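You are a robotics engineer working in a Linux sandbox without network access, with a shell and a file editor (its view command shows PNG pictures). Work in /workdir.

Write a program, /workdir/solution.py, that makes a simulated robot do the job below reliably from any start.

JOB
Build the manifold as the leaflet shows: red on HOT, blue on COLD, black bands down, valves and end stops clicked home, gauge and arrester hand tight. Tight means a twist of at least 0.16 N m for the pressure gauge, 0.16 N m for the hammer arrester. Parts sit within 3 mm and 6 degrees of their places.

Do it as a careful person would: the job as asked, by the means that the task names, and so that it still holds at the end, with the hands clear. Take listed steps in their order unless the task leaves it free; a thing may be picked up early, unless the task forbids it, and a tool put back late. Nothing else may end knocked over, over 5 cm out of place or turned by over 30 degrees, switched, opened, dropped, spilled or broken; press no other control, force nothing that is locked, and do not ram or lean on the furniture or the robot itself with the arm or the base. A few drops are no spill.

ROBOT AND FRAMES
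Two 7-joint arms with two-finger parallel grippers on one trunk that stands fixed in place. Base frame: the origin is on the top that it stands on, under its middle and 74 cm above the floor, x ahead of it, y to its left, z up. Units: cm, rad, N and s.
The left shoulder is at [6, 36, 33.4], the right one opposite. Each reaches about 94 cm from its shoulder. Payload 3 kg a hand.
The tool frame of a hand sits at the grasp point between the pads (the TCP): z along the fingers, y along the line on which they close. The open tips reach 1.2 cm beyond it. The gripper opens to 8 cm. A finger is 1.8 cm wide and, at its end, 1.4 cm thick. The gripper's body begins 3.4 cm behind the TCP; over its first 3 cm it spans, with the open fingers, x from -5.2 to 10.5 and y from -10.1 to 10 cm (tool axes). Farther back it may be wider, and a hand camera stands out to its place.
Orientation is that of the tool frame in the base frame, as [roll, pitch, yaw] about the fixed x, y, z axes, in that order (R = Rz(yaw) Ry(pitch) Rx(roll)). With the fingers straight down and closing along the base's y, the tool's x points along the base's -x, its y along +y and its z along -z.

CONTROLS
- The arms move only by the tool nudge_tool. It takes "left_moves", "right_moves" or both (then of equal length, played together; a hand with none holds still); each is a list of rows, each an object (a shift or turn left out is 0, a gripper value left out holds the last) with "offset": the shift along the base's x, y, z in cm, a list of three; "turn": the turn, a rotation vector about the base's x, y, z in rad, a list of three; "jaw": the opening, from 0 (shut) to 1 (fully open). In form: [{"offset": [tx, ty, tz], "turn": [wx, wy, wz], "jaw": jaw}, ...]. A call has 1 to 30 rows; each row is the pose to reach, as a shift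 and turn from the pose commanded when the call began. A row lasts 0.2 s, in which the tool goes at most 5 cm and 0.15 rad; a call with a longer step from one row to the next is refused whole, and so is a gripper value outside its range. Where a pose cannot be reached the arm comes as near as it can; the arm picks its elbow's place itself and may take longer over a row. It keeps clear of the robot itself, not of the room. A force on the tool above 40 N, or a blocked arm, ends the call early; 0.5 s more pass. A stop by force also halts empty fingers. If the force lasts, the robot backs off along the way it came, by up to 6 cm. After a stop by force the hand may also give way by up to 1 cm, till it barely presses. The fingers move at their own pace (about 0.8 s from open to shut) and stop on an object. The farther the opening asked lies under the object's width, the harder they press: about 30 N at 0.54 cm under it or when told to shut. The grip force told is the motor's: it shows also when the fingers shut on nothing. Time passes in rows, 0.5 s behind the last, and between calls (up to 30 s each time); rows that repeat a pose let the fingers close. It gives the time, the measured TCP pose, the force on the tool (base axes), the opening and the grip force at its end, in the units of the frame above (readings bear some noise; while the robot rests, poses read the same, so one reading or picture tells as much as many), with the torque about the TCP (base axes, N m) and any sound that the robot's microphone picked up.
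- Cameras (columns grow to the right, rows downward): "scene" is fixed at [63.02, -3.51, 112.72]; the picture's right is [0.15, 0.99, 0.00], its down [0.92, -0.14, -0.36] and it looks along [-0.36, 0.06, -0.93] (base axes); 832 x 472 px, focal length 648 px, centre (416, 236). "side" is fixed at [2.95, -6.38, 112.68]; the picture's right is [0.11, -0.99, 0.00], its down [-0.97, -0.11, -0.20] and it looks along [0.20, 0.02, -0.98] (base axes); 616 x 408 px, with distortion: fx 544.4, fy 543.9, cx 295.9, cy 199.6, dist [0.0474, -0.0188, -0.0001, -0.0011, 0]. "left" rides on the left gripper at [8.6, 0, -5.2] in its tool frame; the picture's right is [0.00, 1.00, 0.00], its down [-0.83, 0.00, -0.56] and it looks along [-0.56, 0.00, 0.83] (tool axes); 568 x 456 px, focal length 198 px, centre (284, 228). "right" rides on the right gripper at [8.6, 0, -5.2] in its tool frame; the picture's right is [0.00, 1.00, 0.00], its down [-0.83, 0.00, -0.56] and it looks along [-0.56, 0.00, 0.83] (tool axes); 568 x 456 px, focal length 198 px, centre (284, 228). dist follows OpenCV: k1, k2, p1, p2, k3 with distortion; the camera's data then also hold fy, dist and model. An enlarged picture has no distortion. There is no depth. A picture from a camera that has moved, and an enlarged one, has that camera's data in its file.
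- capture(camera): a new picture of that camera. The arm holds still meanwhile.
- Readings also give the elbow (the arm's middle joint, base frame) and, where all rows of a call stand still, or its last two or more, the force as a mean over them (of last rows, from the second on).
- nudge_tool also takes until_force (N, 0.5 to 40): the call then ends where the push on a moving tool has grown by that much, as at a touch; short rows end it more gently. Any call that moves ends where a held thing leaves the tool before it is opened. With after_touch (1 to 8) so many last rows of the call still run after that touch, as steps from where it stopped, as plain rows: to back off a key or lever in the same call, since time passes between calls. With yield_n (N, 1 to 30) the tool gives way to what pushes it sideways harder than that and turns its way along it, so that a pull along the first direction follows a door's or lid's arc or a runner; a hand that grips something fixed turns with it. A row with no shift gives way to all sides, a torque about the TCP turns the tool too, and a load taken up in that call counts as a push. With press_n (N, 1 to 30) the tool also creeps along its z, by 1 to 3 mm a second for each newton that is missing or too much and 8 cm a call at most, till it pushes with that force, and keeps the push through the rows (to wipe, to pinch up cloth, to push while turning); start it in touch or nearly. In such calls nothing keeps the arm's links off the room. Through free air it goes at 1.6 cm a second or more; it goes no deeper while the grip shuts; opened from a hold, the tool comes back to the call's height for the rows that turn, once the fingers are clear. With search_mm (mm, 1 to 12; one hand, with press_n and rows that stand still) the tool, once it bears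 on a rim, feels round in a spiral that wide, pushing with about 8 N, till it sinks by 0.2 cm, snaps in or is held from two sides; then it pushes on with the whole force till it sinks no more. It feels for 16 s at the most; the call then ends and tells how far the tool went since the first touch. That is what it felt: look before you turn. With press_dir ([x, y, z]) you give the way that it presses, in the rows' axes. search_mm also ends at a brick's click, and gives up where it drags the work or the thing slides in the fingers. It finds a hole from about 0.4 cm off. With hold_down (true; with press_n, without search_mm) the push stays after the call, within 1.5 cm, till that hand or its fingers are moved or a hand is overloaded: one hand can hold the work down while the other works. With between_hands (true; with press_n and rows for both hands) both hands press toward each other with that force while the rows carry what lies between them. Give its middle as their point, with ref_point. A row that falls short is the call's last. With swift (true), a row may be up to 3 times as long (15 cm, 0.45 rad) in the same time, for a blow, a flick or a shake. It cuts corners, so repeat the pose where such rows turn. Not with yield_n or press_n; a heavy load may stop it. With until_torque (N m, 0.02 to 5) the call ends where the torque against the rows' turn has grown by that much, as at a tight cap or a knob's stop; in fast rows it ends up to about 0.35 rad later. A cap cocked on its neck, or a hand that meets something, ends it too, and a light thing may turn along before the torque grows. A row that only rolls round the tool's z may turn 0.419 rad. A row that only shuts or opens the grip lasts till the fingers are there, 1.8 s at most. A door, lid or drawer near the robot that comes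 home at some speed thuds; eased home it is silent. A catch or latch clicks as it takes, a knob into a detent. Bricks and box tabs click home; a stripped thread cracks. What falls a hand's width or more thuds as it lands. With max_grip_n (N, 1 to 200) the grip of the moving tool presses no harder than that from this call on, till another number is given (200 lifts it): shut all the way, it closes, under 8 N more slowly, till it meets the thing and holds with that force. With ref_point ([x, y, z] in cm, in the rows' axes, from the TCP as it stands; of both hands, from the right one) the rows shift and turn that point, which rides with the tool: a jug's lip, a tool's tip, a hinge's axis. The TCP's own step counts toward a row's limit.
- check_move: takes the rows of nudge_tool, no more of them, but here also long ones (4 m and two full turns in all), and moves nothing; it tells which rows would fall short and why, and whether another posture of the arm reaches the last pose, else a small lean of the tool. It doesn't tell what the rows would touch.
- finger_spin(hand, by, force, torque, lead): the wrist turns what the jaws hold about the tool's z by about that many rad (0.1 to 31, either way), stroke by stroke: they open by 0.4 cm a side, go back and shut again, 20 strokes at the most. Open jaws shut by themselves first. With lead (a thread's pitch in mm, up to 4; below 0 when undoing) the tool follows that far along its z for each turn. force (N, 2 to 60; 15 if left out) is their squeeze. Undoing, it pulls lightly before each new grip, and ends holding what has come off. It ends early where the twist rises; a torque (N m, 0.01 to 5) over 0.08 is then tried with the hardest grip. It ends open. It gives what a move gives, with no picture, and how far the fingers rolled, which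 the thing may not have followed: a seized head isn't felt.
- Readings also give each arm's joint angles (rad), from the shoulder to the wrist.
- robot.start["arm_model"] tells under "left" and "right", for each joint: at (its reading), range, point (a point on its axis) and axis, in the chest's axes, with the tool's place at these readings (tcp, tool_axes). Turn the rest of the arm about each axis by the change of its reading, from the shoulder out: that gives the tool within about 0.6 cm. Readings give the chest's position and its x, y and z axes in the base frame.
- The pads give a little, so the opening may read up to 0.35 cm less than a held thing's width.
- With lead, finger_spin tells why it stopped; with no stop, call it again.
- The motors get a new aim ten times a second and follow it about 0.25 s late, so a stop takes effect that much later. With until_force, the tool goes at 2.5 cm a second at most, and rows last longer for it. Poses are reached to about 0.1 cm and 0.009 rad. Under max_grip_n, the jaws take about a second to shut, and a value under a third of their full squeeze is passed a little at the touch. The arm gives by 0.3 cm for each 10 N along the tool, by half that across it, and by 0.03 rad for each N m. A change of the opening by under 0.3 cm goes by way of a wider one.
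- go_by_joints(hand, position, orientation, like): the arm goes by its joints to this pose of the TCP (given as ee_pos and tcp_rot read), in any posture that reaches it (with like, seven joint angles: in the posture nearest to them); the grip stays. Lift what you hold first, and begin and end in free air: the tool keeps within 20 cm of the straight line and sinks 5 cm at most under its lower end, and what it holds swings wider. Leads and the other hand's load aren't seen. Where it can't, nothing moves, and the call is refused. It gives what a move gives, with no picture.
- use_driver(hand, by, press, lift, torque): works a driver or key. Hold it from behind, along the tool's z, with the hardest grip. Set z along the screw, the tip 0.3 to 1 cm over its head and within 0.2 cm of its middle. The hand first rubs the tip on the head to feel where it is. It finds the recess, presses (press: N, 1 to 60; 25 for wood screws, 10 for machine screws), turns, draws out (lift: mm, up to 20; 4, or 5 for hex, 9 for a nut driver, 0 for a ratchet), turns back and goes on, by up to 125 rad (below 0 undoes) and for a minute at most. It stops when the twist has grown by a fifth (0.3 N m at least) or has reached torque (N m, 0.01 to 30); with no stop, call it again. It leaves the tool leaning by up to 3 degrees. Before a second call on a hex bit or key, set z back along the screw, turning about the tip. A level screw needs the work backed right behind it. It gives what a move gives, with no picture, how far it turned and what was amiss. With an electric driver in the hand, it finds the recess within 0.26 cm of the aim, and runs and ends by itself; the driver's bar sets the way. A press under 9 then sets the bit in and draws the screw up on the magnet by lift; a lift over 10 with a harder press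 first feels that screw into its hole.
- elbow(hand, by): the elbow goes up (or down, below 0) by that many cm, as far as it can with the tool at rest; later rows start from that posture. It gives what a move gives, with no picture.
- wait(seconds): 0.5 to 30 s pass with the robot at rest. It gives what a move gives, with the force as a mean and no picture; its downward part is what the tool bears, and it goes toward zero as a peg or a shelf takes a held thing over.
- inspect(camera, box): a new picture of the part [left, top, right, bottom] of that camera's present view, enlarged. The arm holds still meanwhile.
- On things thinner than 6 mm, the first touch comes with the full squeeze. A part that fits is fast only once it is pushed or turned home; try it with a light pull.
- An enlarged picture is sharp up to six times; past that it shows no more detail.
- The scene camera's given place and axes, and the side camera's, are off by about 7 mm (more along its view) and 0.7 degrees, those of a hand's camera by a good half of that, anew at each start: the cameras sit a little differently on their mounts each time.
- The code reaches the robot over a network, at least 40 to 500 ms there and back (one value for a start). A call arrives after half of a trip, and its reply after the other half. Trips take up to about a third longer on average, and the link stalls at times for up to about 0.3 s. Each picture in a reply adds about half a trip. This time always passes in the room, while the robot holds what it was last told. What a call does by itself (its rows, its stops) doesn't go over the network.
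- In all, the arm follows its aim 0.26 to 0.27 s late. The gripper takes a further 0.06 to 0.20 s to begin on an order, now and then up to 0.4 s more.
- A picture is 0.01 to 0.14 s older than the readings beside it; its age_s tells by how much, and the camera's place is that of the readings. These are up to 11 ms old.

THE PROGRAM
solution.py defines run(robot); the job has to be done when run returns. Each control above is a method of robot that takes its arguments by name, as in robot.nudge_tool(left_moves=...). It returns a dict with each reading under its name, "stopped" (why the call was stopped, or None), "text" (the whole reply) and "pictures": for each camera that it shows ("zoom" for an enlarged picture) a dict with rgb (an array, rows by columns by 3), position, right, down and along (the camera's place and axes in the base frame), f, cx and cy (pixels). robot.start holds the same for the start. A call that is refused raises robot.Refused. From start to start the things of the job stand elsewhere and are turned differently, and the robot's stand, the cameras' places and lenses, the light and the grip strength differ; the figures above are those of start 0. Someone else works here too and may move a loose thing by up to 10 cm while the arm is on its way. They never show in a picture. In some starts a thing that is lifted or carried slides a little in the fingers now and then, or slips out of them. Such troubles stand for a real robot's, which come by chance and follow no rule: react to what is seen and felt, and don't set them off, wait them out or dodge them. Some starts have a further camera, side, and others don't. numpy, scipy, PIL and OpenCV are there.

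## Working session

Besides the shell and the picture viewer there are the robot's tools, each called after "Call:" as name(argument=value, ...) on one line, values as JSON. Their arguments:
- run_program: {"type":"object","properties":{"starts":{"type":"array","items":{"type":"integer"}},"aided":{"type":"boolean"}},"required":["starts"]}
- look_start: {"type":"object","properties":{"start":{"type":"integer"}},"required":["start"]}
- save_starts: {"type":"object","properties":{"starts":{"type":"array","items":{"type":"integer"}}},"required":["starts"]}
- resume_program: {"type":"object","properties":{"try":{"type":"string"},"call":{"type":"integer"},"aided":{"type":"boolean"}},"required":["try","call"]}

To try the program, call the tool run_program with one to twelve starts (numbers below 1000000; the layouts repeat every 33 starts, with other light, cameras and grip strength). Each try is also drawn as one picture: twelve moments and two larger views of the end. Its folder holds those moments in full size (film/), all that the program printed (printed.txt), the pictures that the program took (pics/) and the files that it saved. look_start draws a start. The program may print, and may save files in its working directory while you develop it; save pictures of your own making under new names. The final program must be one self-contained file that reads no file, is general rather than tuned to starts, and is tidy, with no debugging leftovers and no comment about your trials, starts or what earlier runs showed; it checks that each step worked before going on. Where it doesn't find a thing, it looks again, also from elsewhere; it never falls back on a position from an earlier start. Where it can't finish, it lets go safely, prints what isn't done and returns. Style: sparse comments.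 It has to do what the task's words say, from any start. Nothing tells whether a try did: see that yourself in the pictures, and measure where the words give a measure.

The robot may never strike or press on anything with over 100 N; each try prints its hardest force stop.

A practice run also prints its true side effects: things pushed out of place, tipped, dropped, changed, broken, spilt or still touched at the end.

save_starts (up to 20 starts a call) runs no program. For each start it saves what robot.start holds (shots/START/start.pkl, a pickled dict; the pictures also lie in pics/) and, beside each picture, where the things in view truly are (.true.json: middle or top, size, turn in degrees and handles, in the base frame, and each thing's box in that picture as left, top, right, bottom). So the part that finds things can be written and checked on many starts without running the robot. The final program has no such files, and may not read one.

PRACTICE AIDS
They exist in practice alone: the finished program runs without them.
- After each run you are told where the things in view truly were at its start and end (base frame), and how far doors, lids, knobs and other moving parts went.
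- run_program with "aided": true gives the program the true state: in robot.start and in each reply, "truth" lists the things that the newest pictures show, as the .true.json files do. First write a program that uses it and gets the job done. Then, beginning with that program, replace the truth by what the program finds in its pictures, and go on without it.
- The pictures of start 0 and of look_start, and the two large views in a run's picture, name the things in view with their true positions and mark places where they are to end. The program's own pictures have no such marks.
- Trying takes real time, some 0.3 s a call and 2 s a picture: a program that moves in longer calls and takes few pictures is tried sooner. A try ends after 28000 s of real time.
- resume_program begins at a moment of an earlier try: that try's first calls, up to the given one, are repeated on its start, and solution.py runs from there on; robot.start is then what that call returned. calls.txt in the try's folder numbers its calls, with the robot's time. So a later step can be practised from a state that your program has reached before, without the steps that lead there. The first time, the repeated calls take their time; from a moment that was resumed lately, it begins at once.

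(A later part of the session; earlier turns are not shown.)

View /workdir/v/a.png

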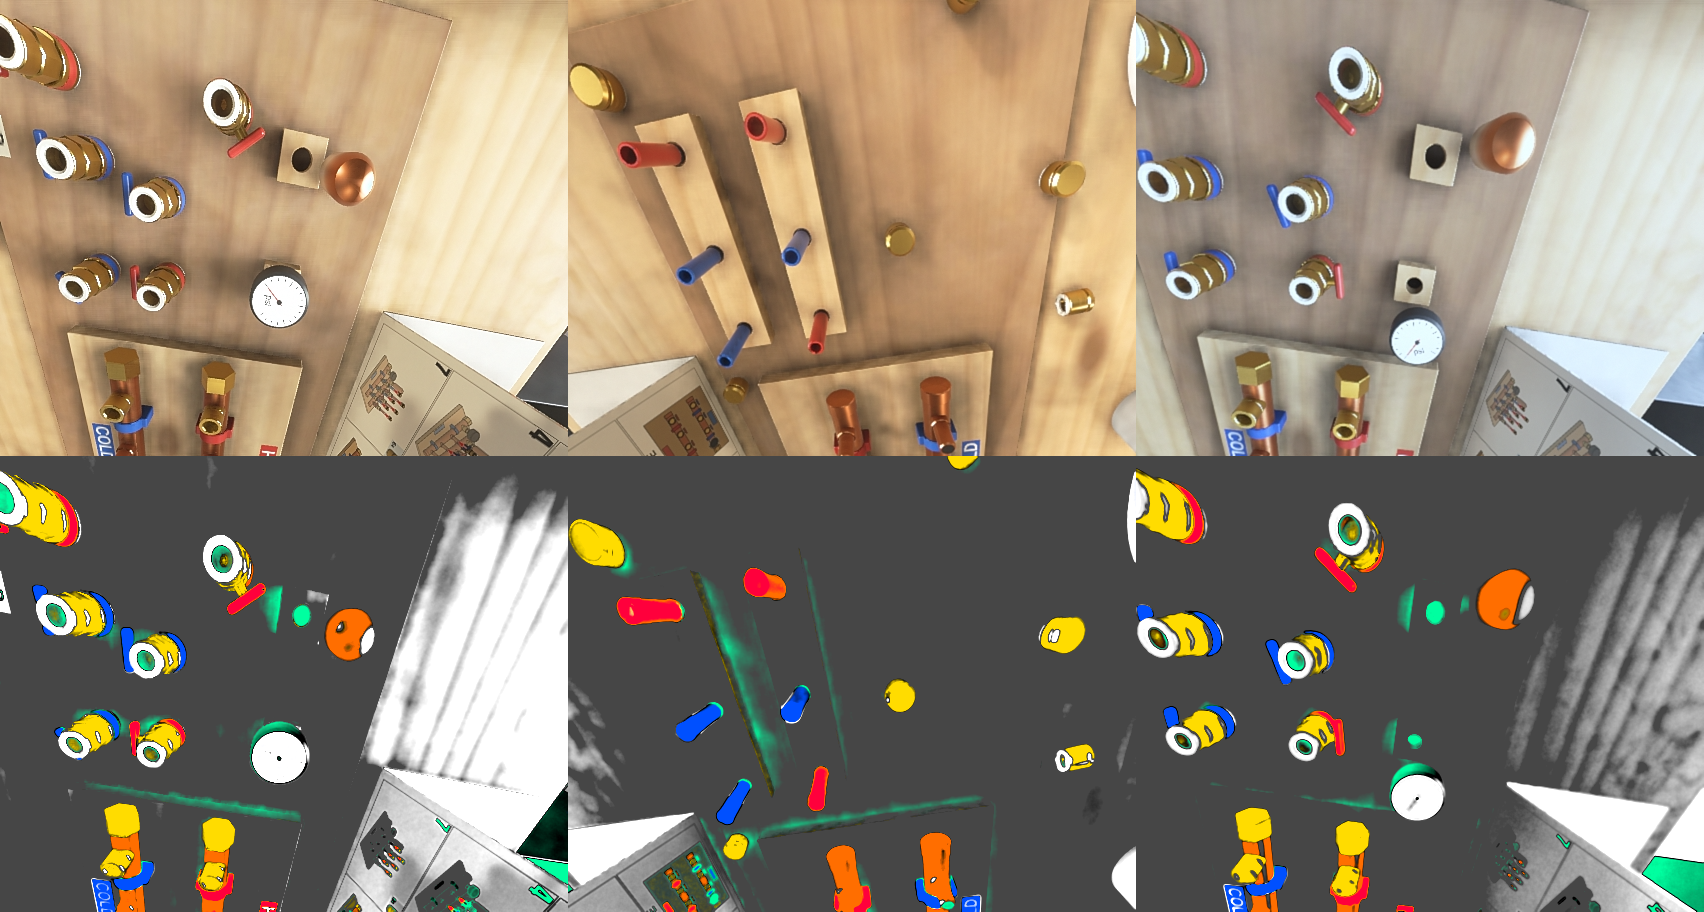

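```bash
cd /workdir; ls; ls src dev
```

```text
alltrue.py
dev
pics
runs
sh.py
shots
solution.py
src
start0
tools_sheet.py
v
dev:
base.py
cal0.pkl
cal1.pkl
cal11.pkl
cal12.pkl
cal14.pkl
cal18.pkl
cal19.pkl
cal21.pkl
cal22.pkl
cal23.pkl
cal3.pkl
cal4.pkl
cal6.pkl
cal8.pkl
collect1.py
geo1.py
geo2.py
geo3.py
geo4.py
geo5.py
geo6.py
kin.py
lib.py
t_cal.py
t_cls.py
t_det.py

src:
a_head.py
b_view.py
c_parts.py
d_board.py
```

```bash
cd /workdir; cat src/a_head.py src/b_view.py src/c_parts.py
```

```text
"""Builds the push-fit sink manifold with two arms, guided by the hand cameras. Units: cm, rad, N."""
from dataclasses import dataclass, replace
from functools import cached_property

import cv2
import numpy as np
from scipy import ndimage as ndi
from scipy.optimize import least_squares
from scipy.spatial.transform import Rotation as Rot

UP = np.array([0.0, 0.0, 1.0])


def unit(v):
    v = np.asarray(v, float)
    return v / (np.linalg.norm(v, axis=-1, keepdims=True) + 1e-12)


def turn(vector):
    return Rot.from_rotvec(vector).as_matrix()


def rotvec(matrix):
    return Rot.from_matrix(matrix).as_rotvec()


def wrap(angle):
    return (angle + np.pi) % (2 * np.pi) - np.pi


def heading(angle):
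    return np.stack([np.cos(angle), np.sin(angle), np.zeros_like(angle, float)], -1)


def bearing(v):
    return np.arctan2(v[..., 1], v[..., 0])


def frame(z, x):
    """Axes with the given z, and x as near the given one as it can be."""
    z = unit(z)
    y = unit(np.cross(z, x))
    return np.stack([np.cross(y, z), y, z], -1)


def tool(yaw, lean=0.0):
    """Fingers down, the camera looking towards yaw; a positive lean lifts the camera."""
    return turn(UP * yaw) @ np.diag([-1.0, 1.0, -1.0]) @ turn([0, lean, 0])


# ---------------------------------------------------------------- pictures

LENS_PLACE = np.array([8.6, 0.0, -5.15])
LENS_AXES = frame([-0.563, 0.0, 0.8265], [0.0, 1.0, 0.0])


BRASS, COPPER, RED, BLUE, WHITE, BLACK, PAINT, WOOD = range(8)


def ramp(x, low, high):
    return np.clip((x - low) / (high - low), 0, 1)


class Camera:
    """A hand camera: the error of its mount and the colour that it gives bare wood."""

    def __init__(self):
        self.error = np.zeros(6)
        self.wood = np.zeros(2)

    def place(self, p, R, error=None):
        error = self.error if error is None else error
        return p + R @ (LENS_PLACE + LENS_AXES @ error[:3]), R @ LENS_AXES @ turn(error[3:])


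class View:
    def __init__(self, camera, p, R, picture):
        self.camera, self.p, self.R = camera, p, R
        self.f, self.centre = picture["f"], np.array([picture["cx"], picture["cy"]])
        self.log = np.log(cv2.GaussianBlur(np.asarray(picture["rgb"], np.float32), (0, 0), 0.6) + 12)
        self.chroma = self.log[..., :2] - self.log[..., 1:]
        self.settle()

    @cached_property
    def colours(self):
        """How far each pixel looks like each material, judged against the colour of bare wood."""
        a, b = np.moveaxis(self.chroma - self.camera.wood.astype(np.float32), -1, 0)
        wood = 1 - ramp(np.hypot(a, b), 0.1, 0.2)
        light = self.log[..., 1] - np.median(self.log[::4, ::4, 1][wood[::4, ::4] >= min(0.9, wood[::4, ::4].max())])
        red, blue = ramp(a - 2 * np.maximum(b, 0), 0.25, 0.45), ramp(-b, 0.27, 0.42)
        brass = ramp(b, 0.1, 0.27) * ramp(b - a, -0.05, 0.1)
        copper = ramp(a, 0.13, 0.25) * ramp(a - b, -0.05, 0.08) * (1 - red)
        white = ramp(-a - b, 0.1, 0.24) * ramp(light, -0.25, 0.1) * (1 - blue)
        black = ramp(-light, 0.45, 0.95) * ramp(-a - b, -0.25, 0) * (1 - blue)
        return np.dstack([brass, copper, red, blue, white, black, np.maximum(red, blue), wood * (1 - black)])

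    def settle(self):
        self.eye, self.axes = self.camera.place(self.p, self.R)

    def project(self, points):
        local = (points - self.eye) @ self.axes
        return self.centre + self.f * local[..., :2] / np.maximum(local[..., 2:], 0.1)

    def sees(self, points):
        return self.shows(self.project(points))

    def shows(self, uv):
        """Inside the picture and clear of the hand's own fingers and body."""
        u, v = uv[..., 0], uv[..., 1]
        limit = np.where(np.abs(u - self.centre[0]) < 0.33 * self.f, 0.68, 0.28) * self.f + self.centre[1]
        return (u > 1) & (v > 1) & (u < self.log.shape[1] - 1) & (v < np.minimum(self.log.shape[0] - 1, limit))

    def sample(self, image, points):
        return sample(image, self.project(points))


def sample(image, uv):
    flat = (uv.reshape(-1, 2) - 0.5).astype(np.float32)
    count = len(flat)
    flat = np.resize(flat, (count // 1000 + 1, 1000, 2))
    out = cv2.remap(image, flat, None, cv2.INTER_LINEAR, borderMode=cv2.BORDER_REPLICATE)
    return out.reshape(flat.size // 2, -1)[:count].reshape(uv.shape[:-1] + image.shape[2:])


def plane(low, high, step, z):
    x, y = np.meshgrid(np.arange(low[0], high[0], step), np.arange(low[1], high[1], step), indexing="ij")
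    return np.stack([x, y, np.full_like(x, z)], -1)


def ring(inner, outer, step):
    x = np.arange(-int(outer / step), int(outer / step) + 1) * step
    r = np.hypot(*np.meshgrid(x, x))
    kernel = ((r >= inner) & (r <= outer)).astype(np.float32)
    return kernel / kernel.sum()


# ---------------------------------------------------------------- the parts


class Shape:
    """A stack of cylinders (from, to, radius, side colour, end colour) along z, measured from the foot."""

    def __init__(self, name, *stack):
        self.name, self.stack = name, np.array(stack, float)
        self.length, self.radius = self.stack[:, 1].max(), self.stack[:, 2].max()

    @cached_property
    def skin(self):
        """Points, normals and colours spread evenly over the surface, and the area that each stands for."""
        area = 0.06 * self.radius * self.length ** 0.5
        rows = []
        for low, high, r, side, end in self.stack:
            n = int(2 * np.pi * r * (high - low) / area + 0.5)
            out = heading(2.4 * np.arange(n))
            rows.append(np.c_[out * r + np.outer(low + (high - low) * (np.arange(n) + 0.5) / max(n, 1), UP), out, np.full(n, side)])
            n = int(np.pi * r * r / area + 0.5)
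            disc = heading(2.4 * np.arange(n)) * r * np.sqrt((np.arange(n)[:, None] + 0.5) / n)
            for z, way in ((low, -1), (high, 1)):
                rows.append(np.c_[disc + UP * z, np.tile(UP * way, (n, 1)), np.full(n, end)])
        rows = np.concatenate(rows)
        probe = rows[:, None, :3] + 0.02 * rows[:, None, 3:6]
        inside = (probe[..., 2] > self.stack[:, 0]) & (probe[..., 2] < self.stack[:, 1]) & (np.hypot(probe[..., 0], probe[..., 1]) < self.stack[:, 2])
        rows = rows[~inside.any(1)]
        return rows[:, :3].astype(np.float32), rows[:, 3:6].astype(np.float32), rows[:, 6].astype(int), area

    def hit(self, eye, rays):
        """The colour that each ray meets first, or WOOD where it passes by (all in the shape's own axes)."""
        low, high, r, side, end = self.stack.T
        flat = (rays[:, :2] ** 2).sum(1, keepdims=True) + 1e-12
        middle = -(rays[:, :2] @ eye[:2])[:, None] / flat
        square = middle ** 2 - (eye[:2] @ eye[:2] - r ** 2) / flat
        half = np.sqrt(np.maximum(square, 0))
        ends = (np.stack([low, high])[:, None] - eye[2]) / rays[:, 2:]
        enter = np.maximum(middle - half, ends.min(0))
        enter[(square < 0) | (enter > np.minimum(middle + half, ends.max(0)))] = np.inf
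        colour = np.where(middle - half > ends.min(0), side, end)[np.arange(len(rays)), enter.argmin(1)]
        return np.where(np.isinf(enter.min(1)), WOOD, colour).astype(int)


THREAD = [(0, 1.1, 0.66, BRASS, BRASS), (1.1, 1.9, 0.93, BRASS, BRASS)]
GAUGE = Shape("gauge", *THREAD, (1.9, 3.0, 0.5, BRASS, BRASS), (3.0, 5.39, 2.5, BLACK, BLACK), (5.0, 5.4, 2.2, WHITE, WHITE))
ARRESTER = Shape("arrester", *THREAD, (1.9, 2.4, 1.0, COPPER, COPPER), (2.4, 9.2, 1.4, COPPER, COPPER),
                 (9.2, 9.65, 1.17, COPPER, COPPER), (9.65, 9.95, 0.7, COPPER, COPPER))
VALVE = Shape("valve", (0, 0.2, 1.2, WHITE, WHITE), (0.2, 2.1, 1.35, BRASS, BRASS), (0.6, 1.5, 1.42, PAINT, PAINT),
              (2.1, 4.1, 1.4, BRASS, BRASS), (4.1, 5.75, 1.17, BRASS, BRASS), (5.75, 6.0, 1.08, WHITE, WHITE),
              (-0.01, 6.01, 0.62, BLACK, BLACK))
RISER = Shape("riser", (0, 7.8, 0.635, PAINT, PAINT), (2.0, 2.6, 0.645, BLACK, BLACK))
STOP = Shape("end stop", (0, 0.25, 1.05, WHITE, WHITE), (0.25, 2.3, 1.15, BRASS, BRASS), (2.3, 2.5, 1.05, BRASS, BRASS),
             (-0.01, 1.0, 0.62, BLACK, BLACK))
SHAPES = (GAUGE, ARRESTER, VALVE, RISER, STOP)
HANDLE = np.array([[x, y, z] for x in (2.1, 2.4) for y in np.linspace(-1.35, 1.35, 10) for z in (2.85, 3.1, 3.35)])


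@dataclass(eq=False)
class Part:
    """A shape at its foot p, with axes R: z along it, and for a valve x towards the handle."""
    shape: Shape
    p: np.ndarray
    R: np.ndarray
    colour: int = None
    match: float = 0.0

    def at(self, height):
        return self.p + self.R[:, 2] * height

    @property
    def middle(self):
        return self.at(self.shape.length / 2)

    @property
    def upright(self):
        return self.R[2, 2] > 0.97

    def hulls(self, grow=0.0):
        """Its convex pieces, each as points around it."""
        spokes = heading(np.linspace(0, 2 * np.pi, 16, endpoint=False))
        pieces = [np.r_[spokes * (r + grow) + UP * (low - grow), spokes * (r + grow) + UP * (high + grow)]
                  for low, high, r in self.shape.stack[:, :3]]
        if self.shape is VALVE:
            pieces.append(box([1.0 - grow, -1.5 - grow, 2.6 - grow], [2.5 + grow, 1.5 + grow, 3.6 + grow]))
        return [self.p + piece @ self.R.T for piece in pieces]


def box(low, high):
    return np.array([[x, y, z] for x in (low[0], high[0]) for y in (low[1], high[1]) for z in (low[2], high[2])], float)


def cover(view, hulls):
    mask = np.zeros(view.log.shape[:2], np.uint8)
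    for hull in hulls:
        if ((hull - view.eye) @ view.axes[:, 2]).min() > 1:
            cv2.fillConvexPoly(mask, cv2.convexHull(np.rint(view.project(hull) - 0.5).astype(np.int32)), 1)
    return mask > 0


class Search:
    """Finds parts by trying poses of their shapes against the colours in several views."""

    def __init__(self, views, known=()):
        self.views, self.maps = views, []
        self.random = np.random.default_rng(0)
        for view in views:
            colours = view.colours
            worth = 1.25 * colours[..., :WOOD] - 0.75 * colours[..., WOOD:] - 0.25
            worth[..., [BRASS, COPPER]] += 0.6 * colours[..., [WHITE]]
            worth[..., BRASS] += 0.5 * colours[..., COPPER]
            worth[cover(view, known)] = 0
            self.maps.append(cv2.GaussianBlur(worth, (0, 0), view.f / 300))

    def explain(self, part):
        for view, worth in zip(self.views, self.maps):
            mask = cover(view, part.hulls(0.1))
            worth[mask] = np.minimum(worth[mask], 0)

    def seeds(self, low, high):
        found = []
        partness = [np.ascontiguousarray(np.maximum(m[..., :WHITE].max(-1), 0.7 * m[..., BLACK])) for m in self.maps]
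        for z in (1.5, 2.6, 4.0, 5.5):
            grid = plane(low, high, 0.3, z)
            total, count = 0, 0
            for view, image in zip(self.views, partness):
                uv = view.project(grid)
                seen = view.shows(uv) * self.weight(view, grid)
                total, count = total + seen * sample(image, uv), count + seen
            score = ndi.gaussian_filter(total / (count + 0.3), 1.2)
            peaks = (score == ndi.maximum_filter(score, 7)) & (score > 0.15)
            found += zip(score[peaks], grid[peaks])
        kept = []
        for _, point in sorted(found, key=lambda entry: -entry[0]):
            if all(np.linalg.norm((point - other)[:2]) > 1.5 for other in kept):
                kept.append(point)
        return kept

    @staticmethod
    def weight(view, points):
        offset = view.eye - points
        distance = np.linalg.norm(offset, axis=-1)
        return np.minimum(view.f / distance / 10, 1) ** 2 * ramp(offset[..., 2] / distance, 0.2, 0.6)

    def best_views(self, point):
        weights = np.array([self.weight(v, point) * v.sees(point) for v in self.views])
        return [(k, weights[k]) for k in np.argsort(-weights)[:6] if weights[k] > 0.05]

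    def score(self, shape, middles, axes, chosen, only=None):
        """For each pose, the mean worth of the pixels that the shape would cover, and the area of that."""
        points, normals, colours, area = shape.skin
        R = frame(axes, [0.8, 0.6, 0.013]).astype(np.float32)
        world = (points - np.float32(UP * shape.length / 2)) @ R.transpose(0, 2, 1) + np.float32(middles)[:, None]
        total, weights = 0, 1e-6
        for k, trust in chosen:
            view, worth = self.views[k], self.maps[k]
            towards = np.einsum("nij,ni->nj", R, unit(view.eye - middles))
            uv = view.project(world)
            weight = np.maximum(towards @ normals.T, 0) * trust * (1 if only is None else colours == only)
            u, v = uv[..., 0].astype(int).clip(0, worth.shape[1] - 1), uv[..., 1].astype(int).clip(0, worth.shape[0] - 1)
            total, weights = total + (weight * view.shows(uv) * worth[v, u, colours]).sum(1), weights + weight.sum(1)
        return total / weights, weights * area / sum(trust for _, trust in chosen)

    def try_shape(self, shape, seed, chosen):
        """The best standing, upside-down or lying pose of the shape near the seed."""
        rng, best = self.random, []
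        for rise, count in ((1, 80), (-1, 40), (0, 400)):
            axes = heading(rng.uniform(0, 7, count)) * (1 - abs(rise)) + UP * rise
            middles = seed + rng.normal(0, 0.3 * shape.radius + 0.2, (count, 3))
            middles += axes * rng.uniform(-0.4, 0.4, (count, 1)) * shape.length
            rest = shape.length / 2 if rise else shape.radius
            middles[:, 2] = rest + rng.choice([0, 0.9, 0.9, 0.9, 2.8], count)
            for spread in (0.4, 0.3, 0.2, 0.12, 0.07, 0):
                match = self.score(shape, middles, axes, chosen)[0]
                top = np.argsort(-match)[:6]
                if spread == 0 or (spread < 0.4 and match.max() < 0):
                    break
                picks = np.r_[top, np.repeat(top, [18, 10, 6, 4, 3, 3])]
                jitter = rng.normal(0, spread, (2, len(picks), 3)) * (np.arange(len(picks)) >= 6)[:, None]
                middles = middles[picks] + jitter[0]
                axes = unit(axes[picks] + jitter[1] * (1 - abs(rise)) * 2 / shape.length)
                middles[:, 2] = middles[:, 2].clip(rest - 0.3, rest + 3.2)
            p, R = middles[top[0]] - axes[top[0]] * shape.length / 2, frame(axes[top[0]], [0.8, 0.6, 0.013])
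            best.append((match[top[0]] + 0.03 * rise, Part(shape, p, R)))
        return max(best, key=lambda entry: entry[0])[1]

    def merit(self, part):
        chosen = self.best_views(part.middle)
        if not chosen:
            return 0.0
        pose = part.shape, part.middle[None], part.R[None, :, 2], chosen
        match, area = self.score(*pose)
        part.match = match[0]
        telling = {VALVE: PAINT, GAUGE: BLACK}.get(part.shape)
        if part.match < 0.3 or (telling and self.score(*pose, only=telling)[0][0] < -0.1):
            return 0.0
        return (part.match - 0.2) * area[0]

    def dress(self, part):
        """Settles a part's colour, and where a valve's handle points."""
        chosen = self.best_views(part.middle)
        points, normals, colours, _ = part.shape.skin
        painted = colours == PAINT
        votes = np.zeros(WOOD)
        for k, trust in chosen:
            facing = np.maximum(normals[painted] @ (unit(self.views[k].eye - part.middle) @ part.R), 0)
            votes += trust * facing @ self.views[k].sample(self.maps[k], part.p + points[painted] @ part.R.T)
        if painted.any():
            part.colour = RED if votes[RED] > votes[BLUE] else BLUE
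        if part.shape is VALVE:
            rolls = part.R @ turn(np.outer(np.arange(0, 2 * np.pi, 0.01), UP))
            world = part.p + HANDLE @ rolls.transpose(0, 2, 1)
            worth = sum(trust * (self.views[k].sample(self.views[k].colours[..., part.colour].copy(), world)
                                 * self.views[k].sees(world)).mean(1) for k, trust in chosen)
            part.R = rolls[ndi.gaussian_filter1d(worth, 8, mode="wrap").argmax()]

    def parts(self, seeds, shapes=SHAPES):
        pool = []
        for seed in seeds:
            chosen = self.best_views(seed)
            if len(chosen) < min(2, len(self.views)):
                continue
            around = seed + box([-0.6] * 3, [0.6] * 3)
            seen = np.mean([self.views[k].sample(self.views[k].colours, around).mean(0) for k, _ in chosen], 0)
            clues = {GAUGE: seen[BLACK] + seen[WHITE], ARRESTER: seen[COPPER], VALVE: seen[BRASS], RISER: seen[PAINT], STOP: seen[BRASS]}
            pool += [self.try_shape(shape, seed, chosen) for shape in shapes if clues[shape] > 0.13]
        found = []
        while pool:
            merits = [self.merit(part) for part in pool]
            best = pool[int(np.argmax(merits))]
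            if max(merits) <= 0:
                break
            self.dress(best)
            self.explain(best)
            found.append(best)
            pool = [part for part, merit in zip(pool, merits) if merit > 0 and np.linalg.norm(part.middle - best.middle) > 1.6]
        return found
```

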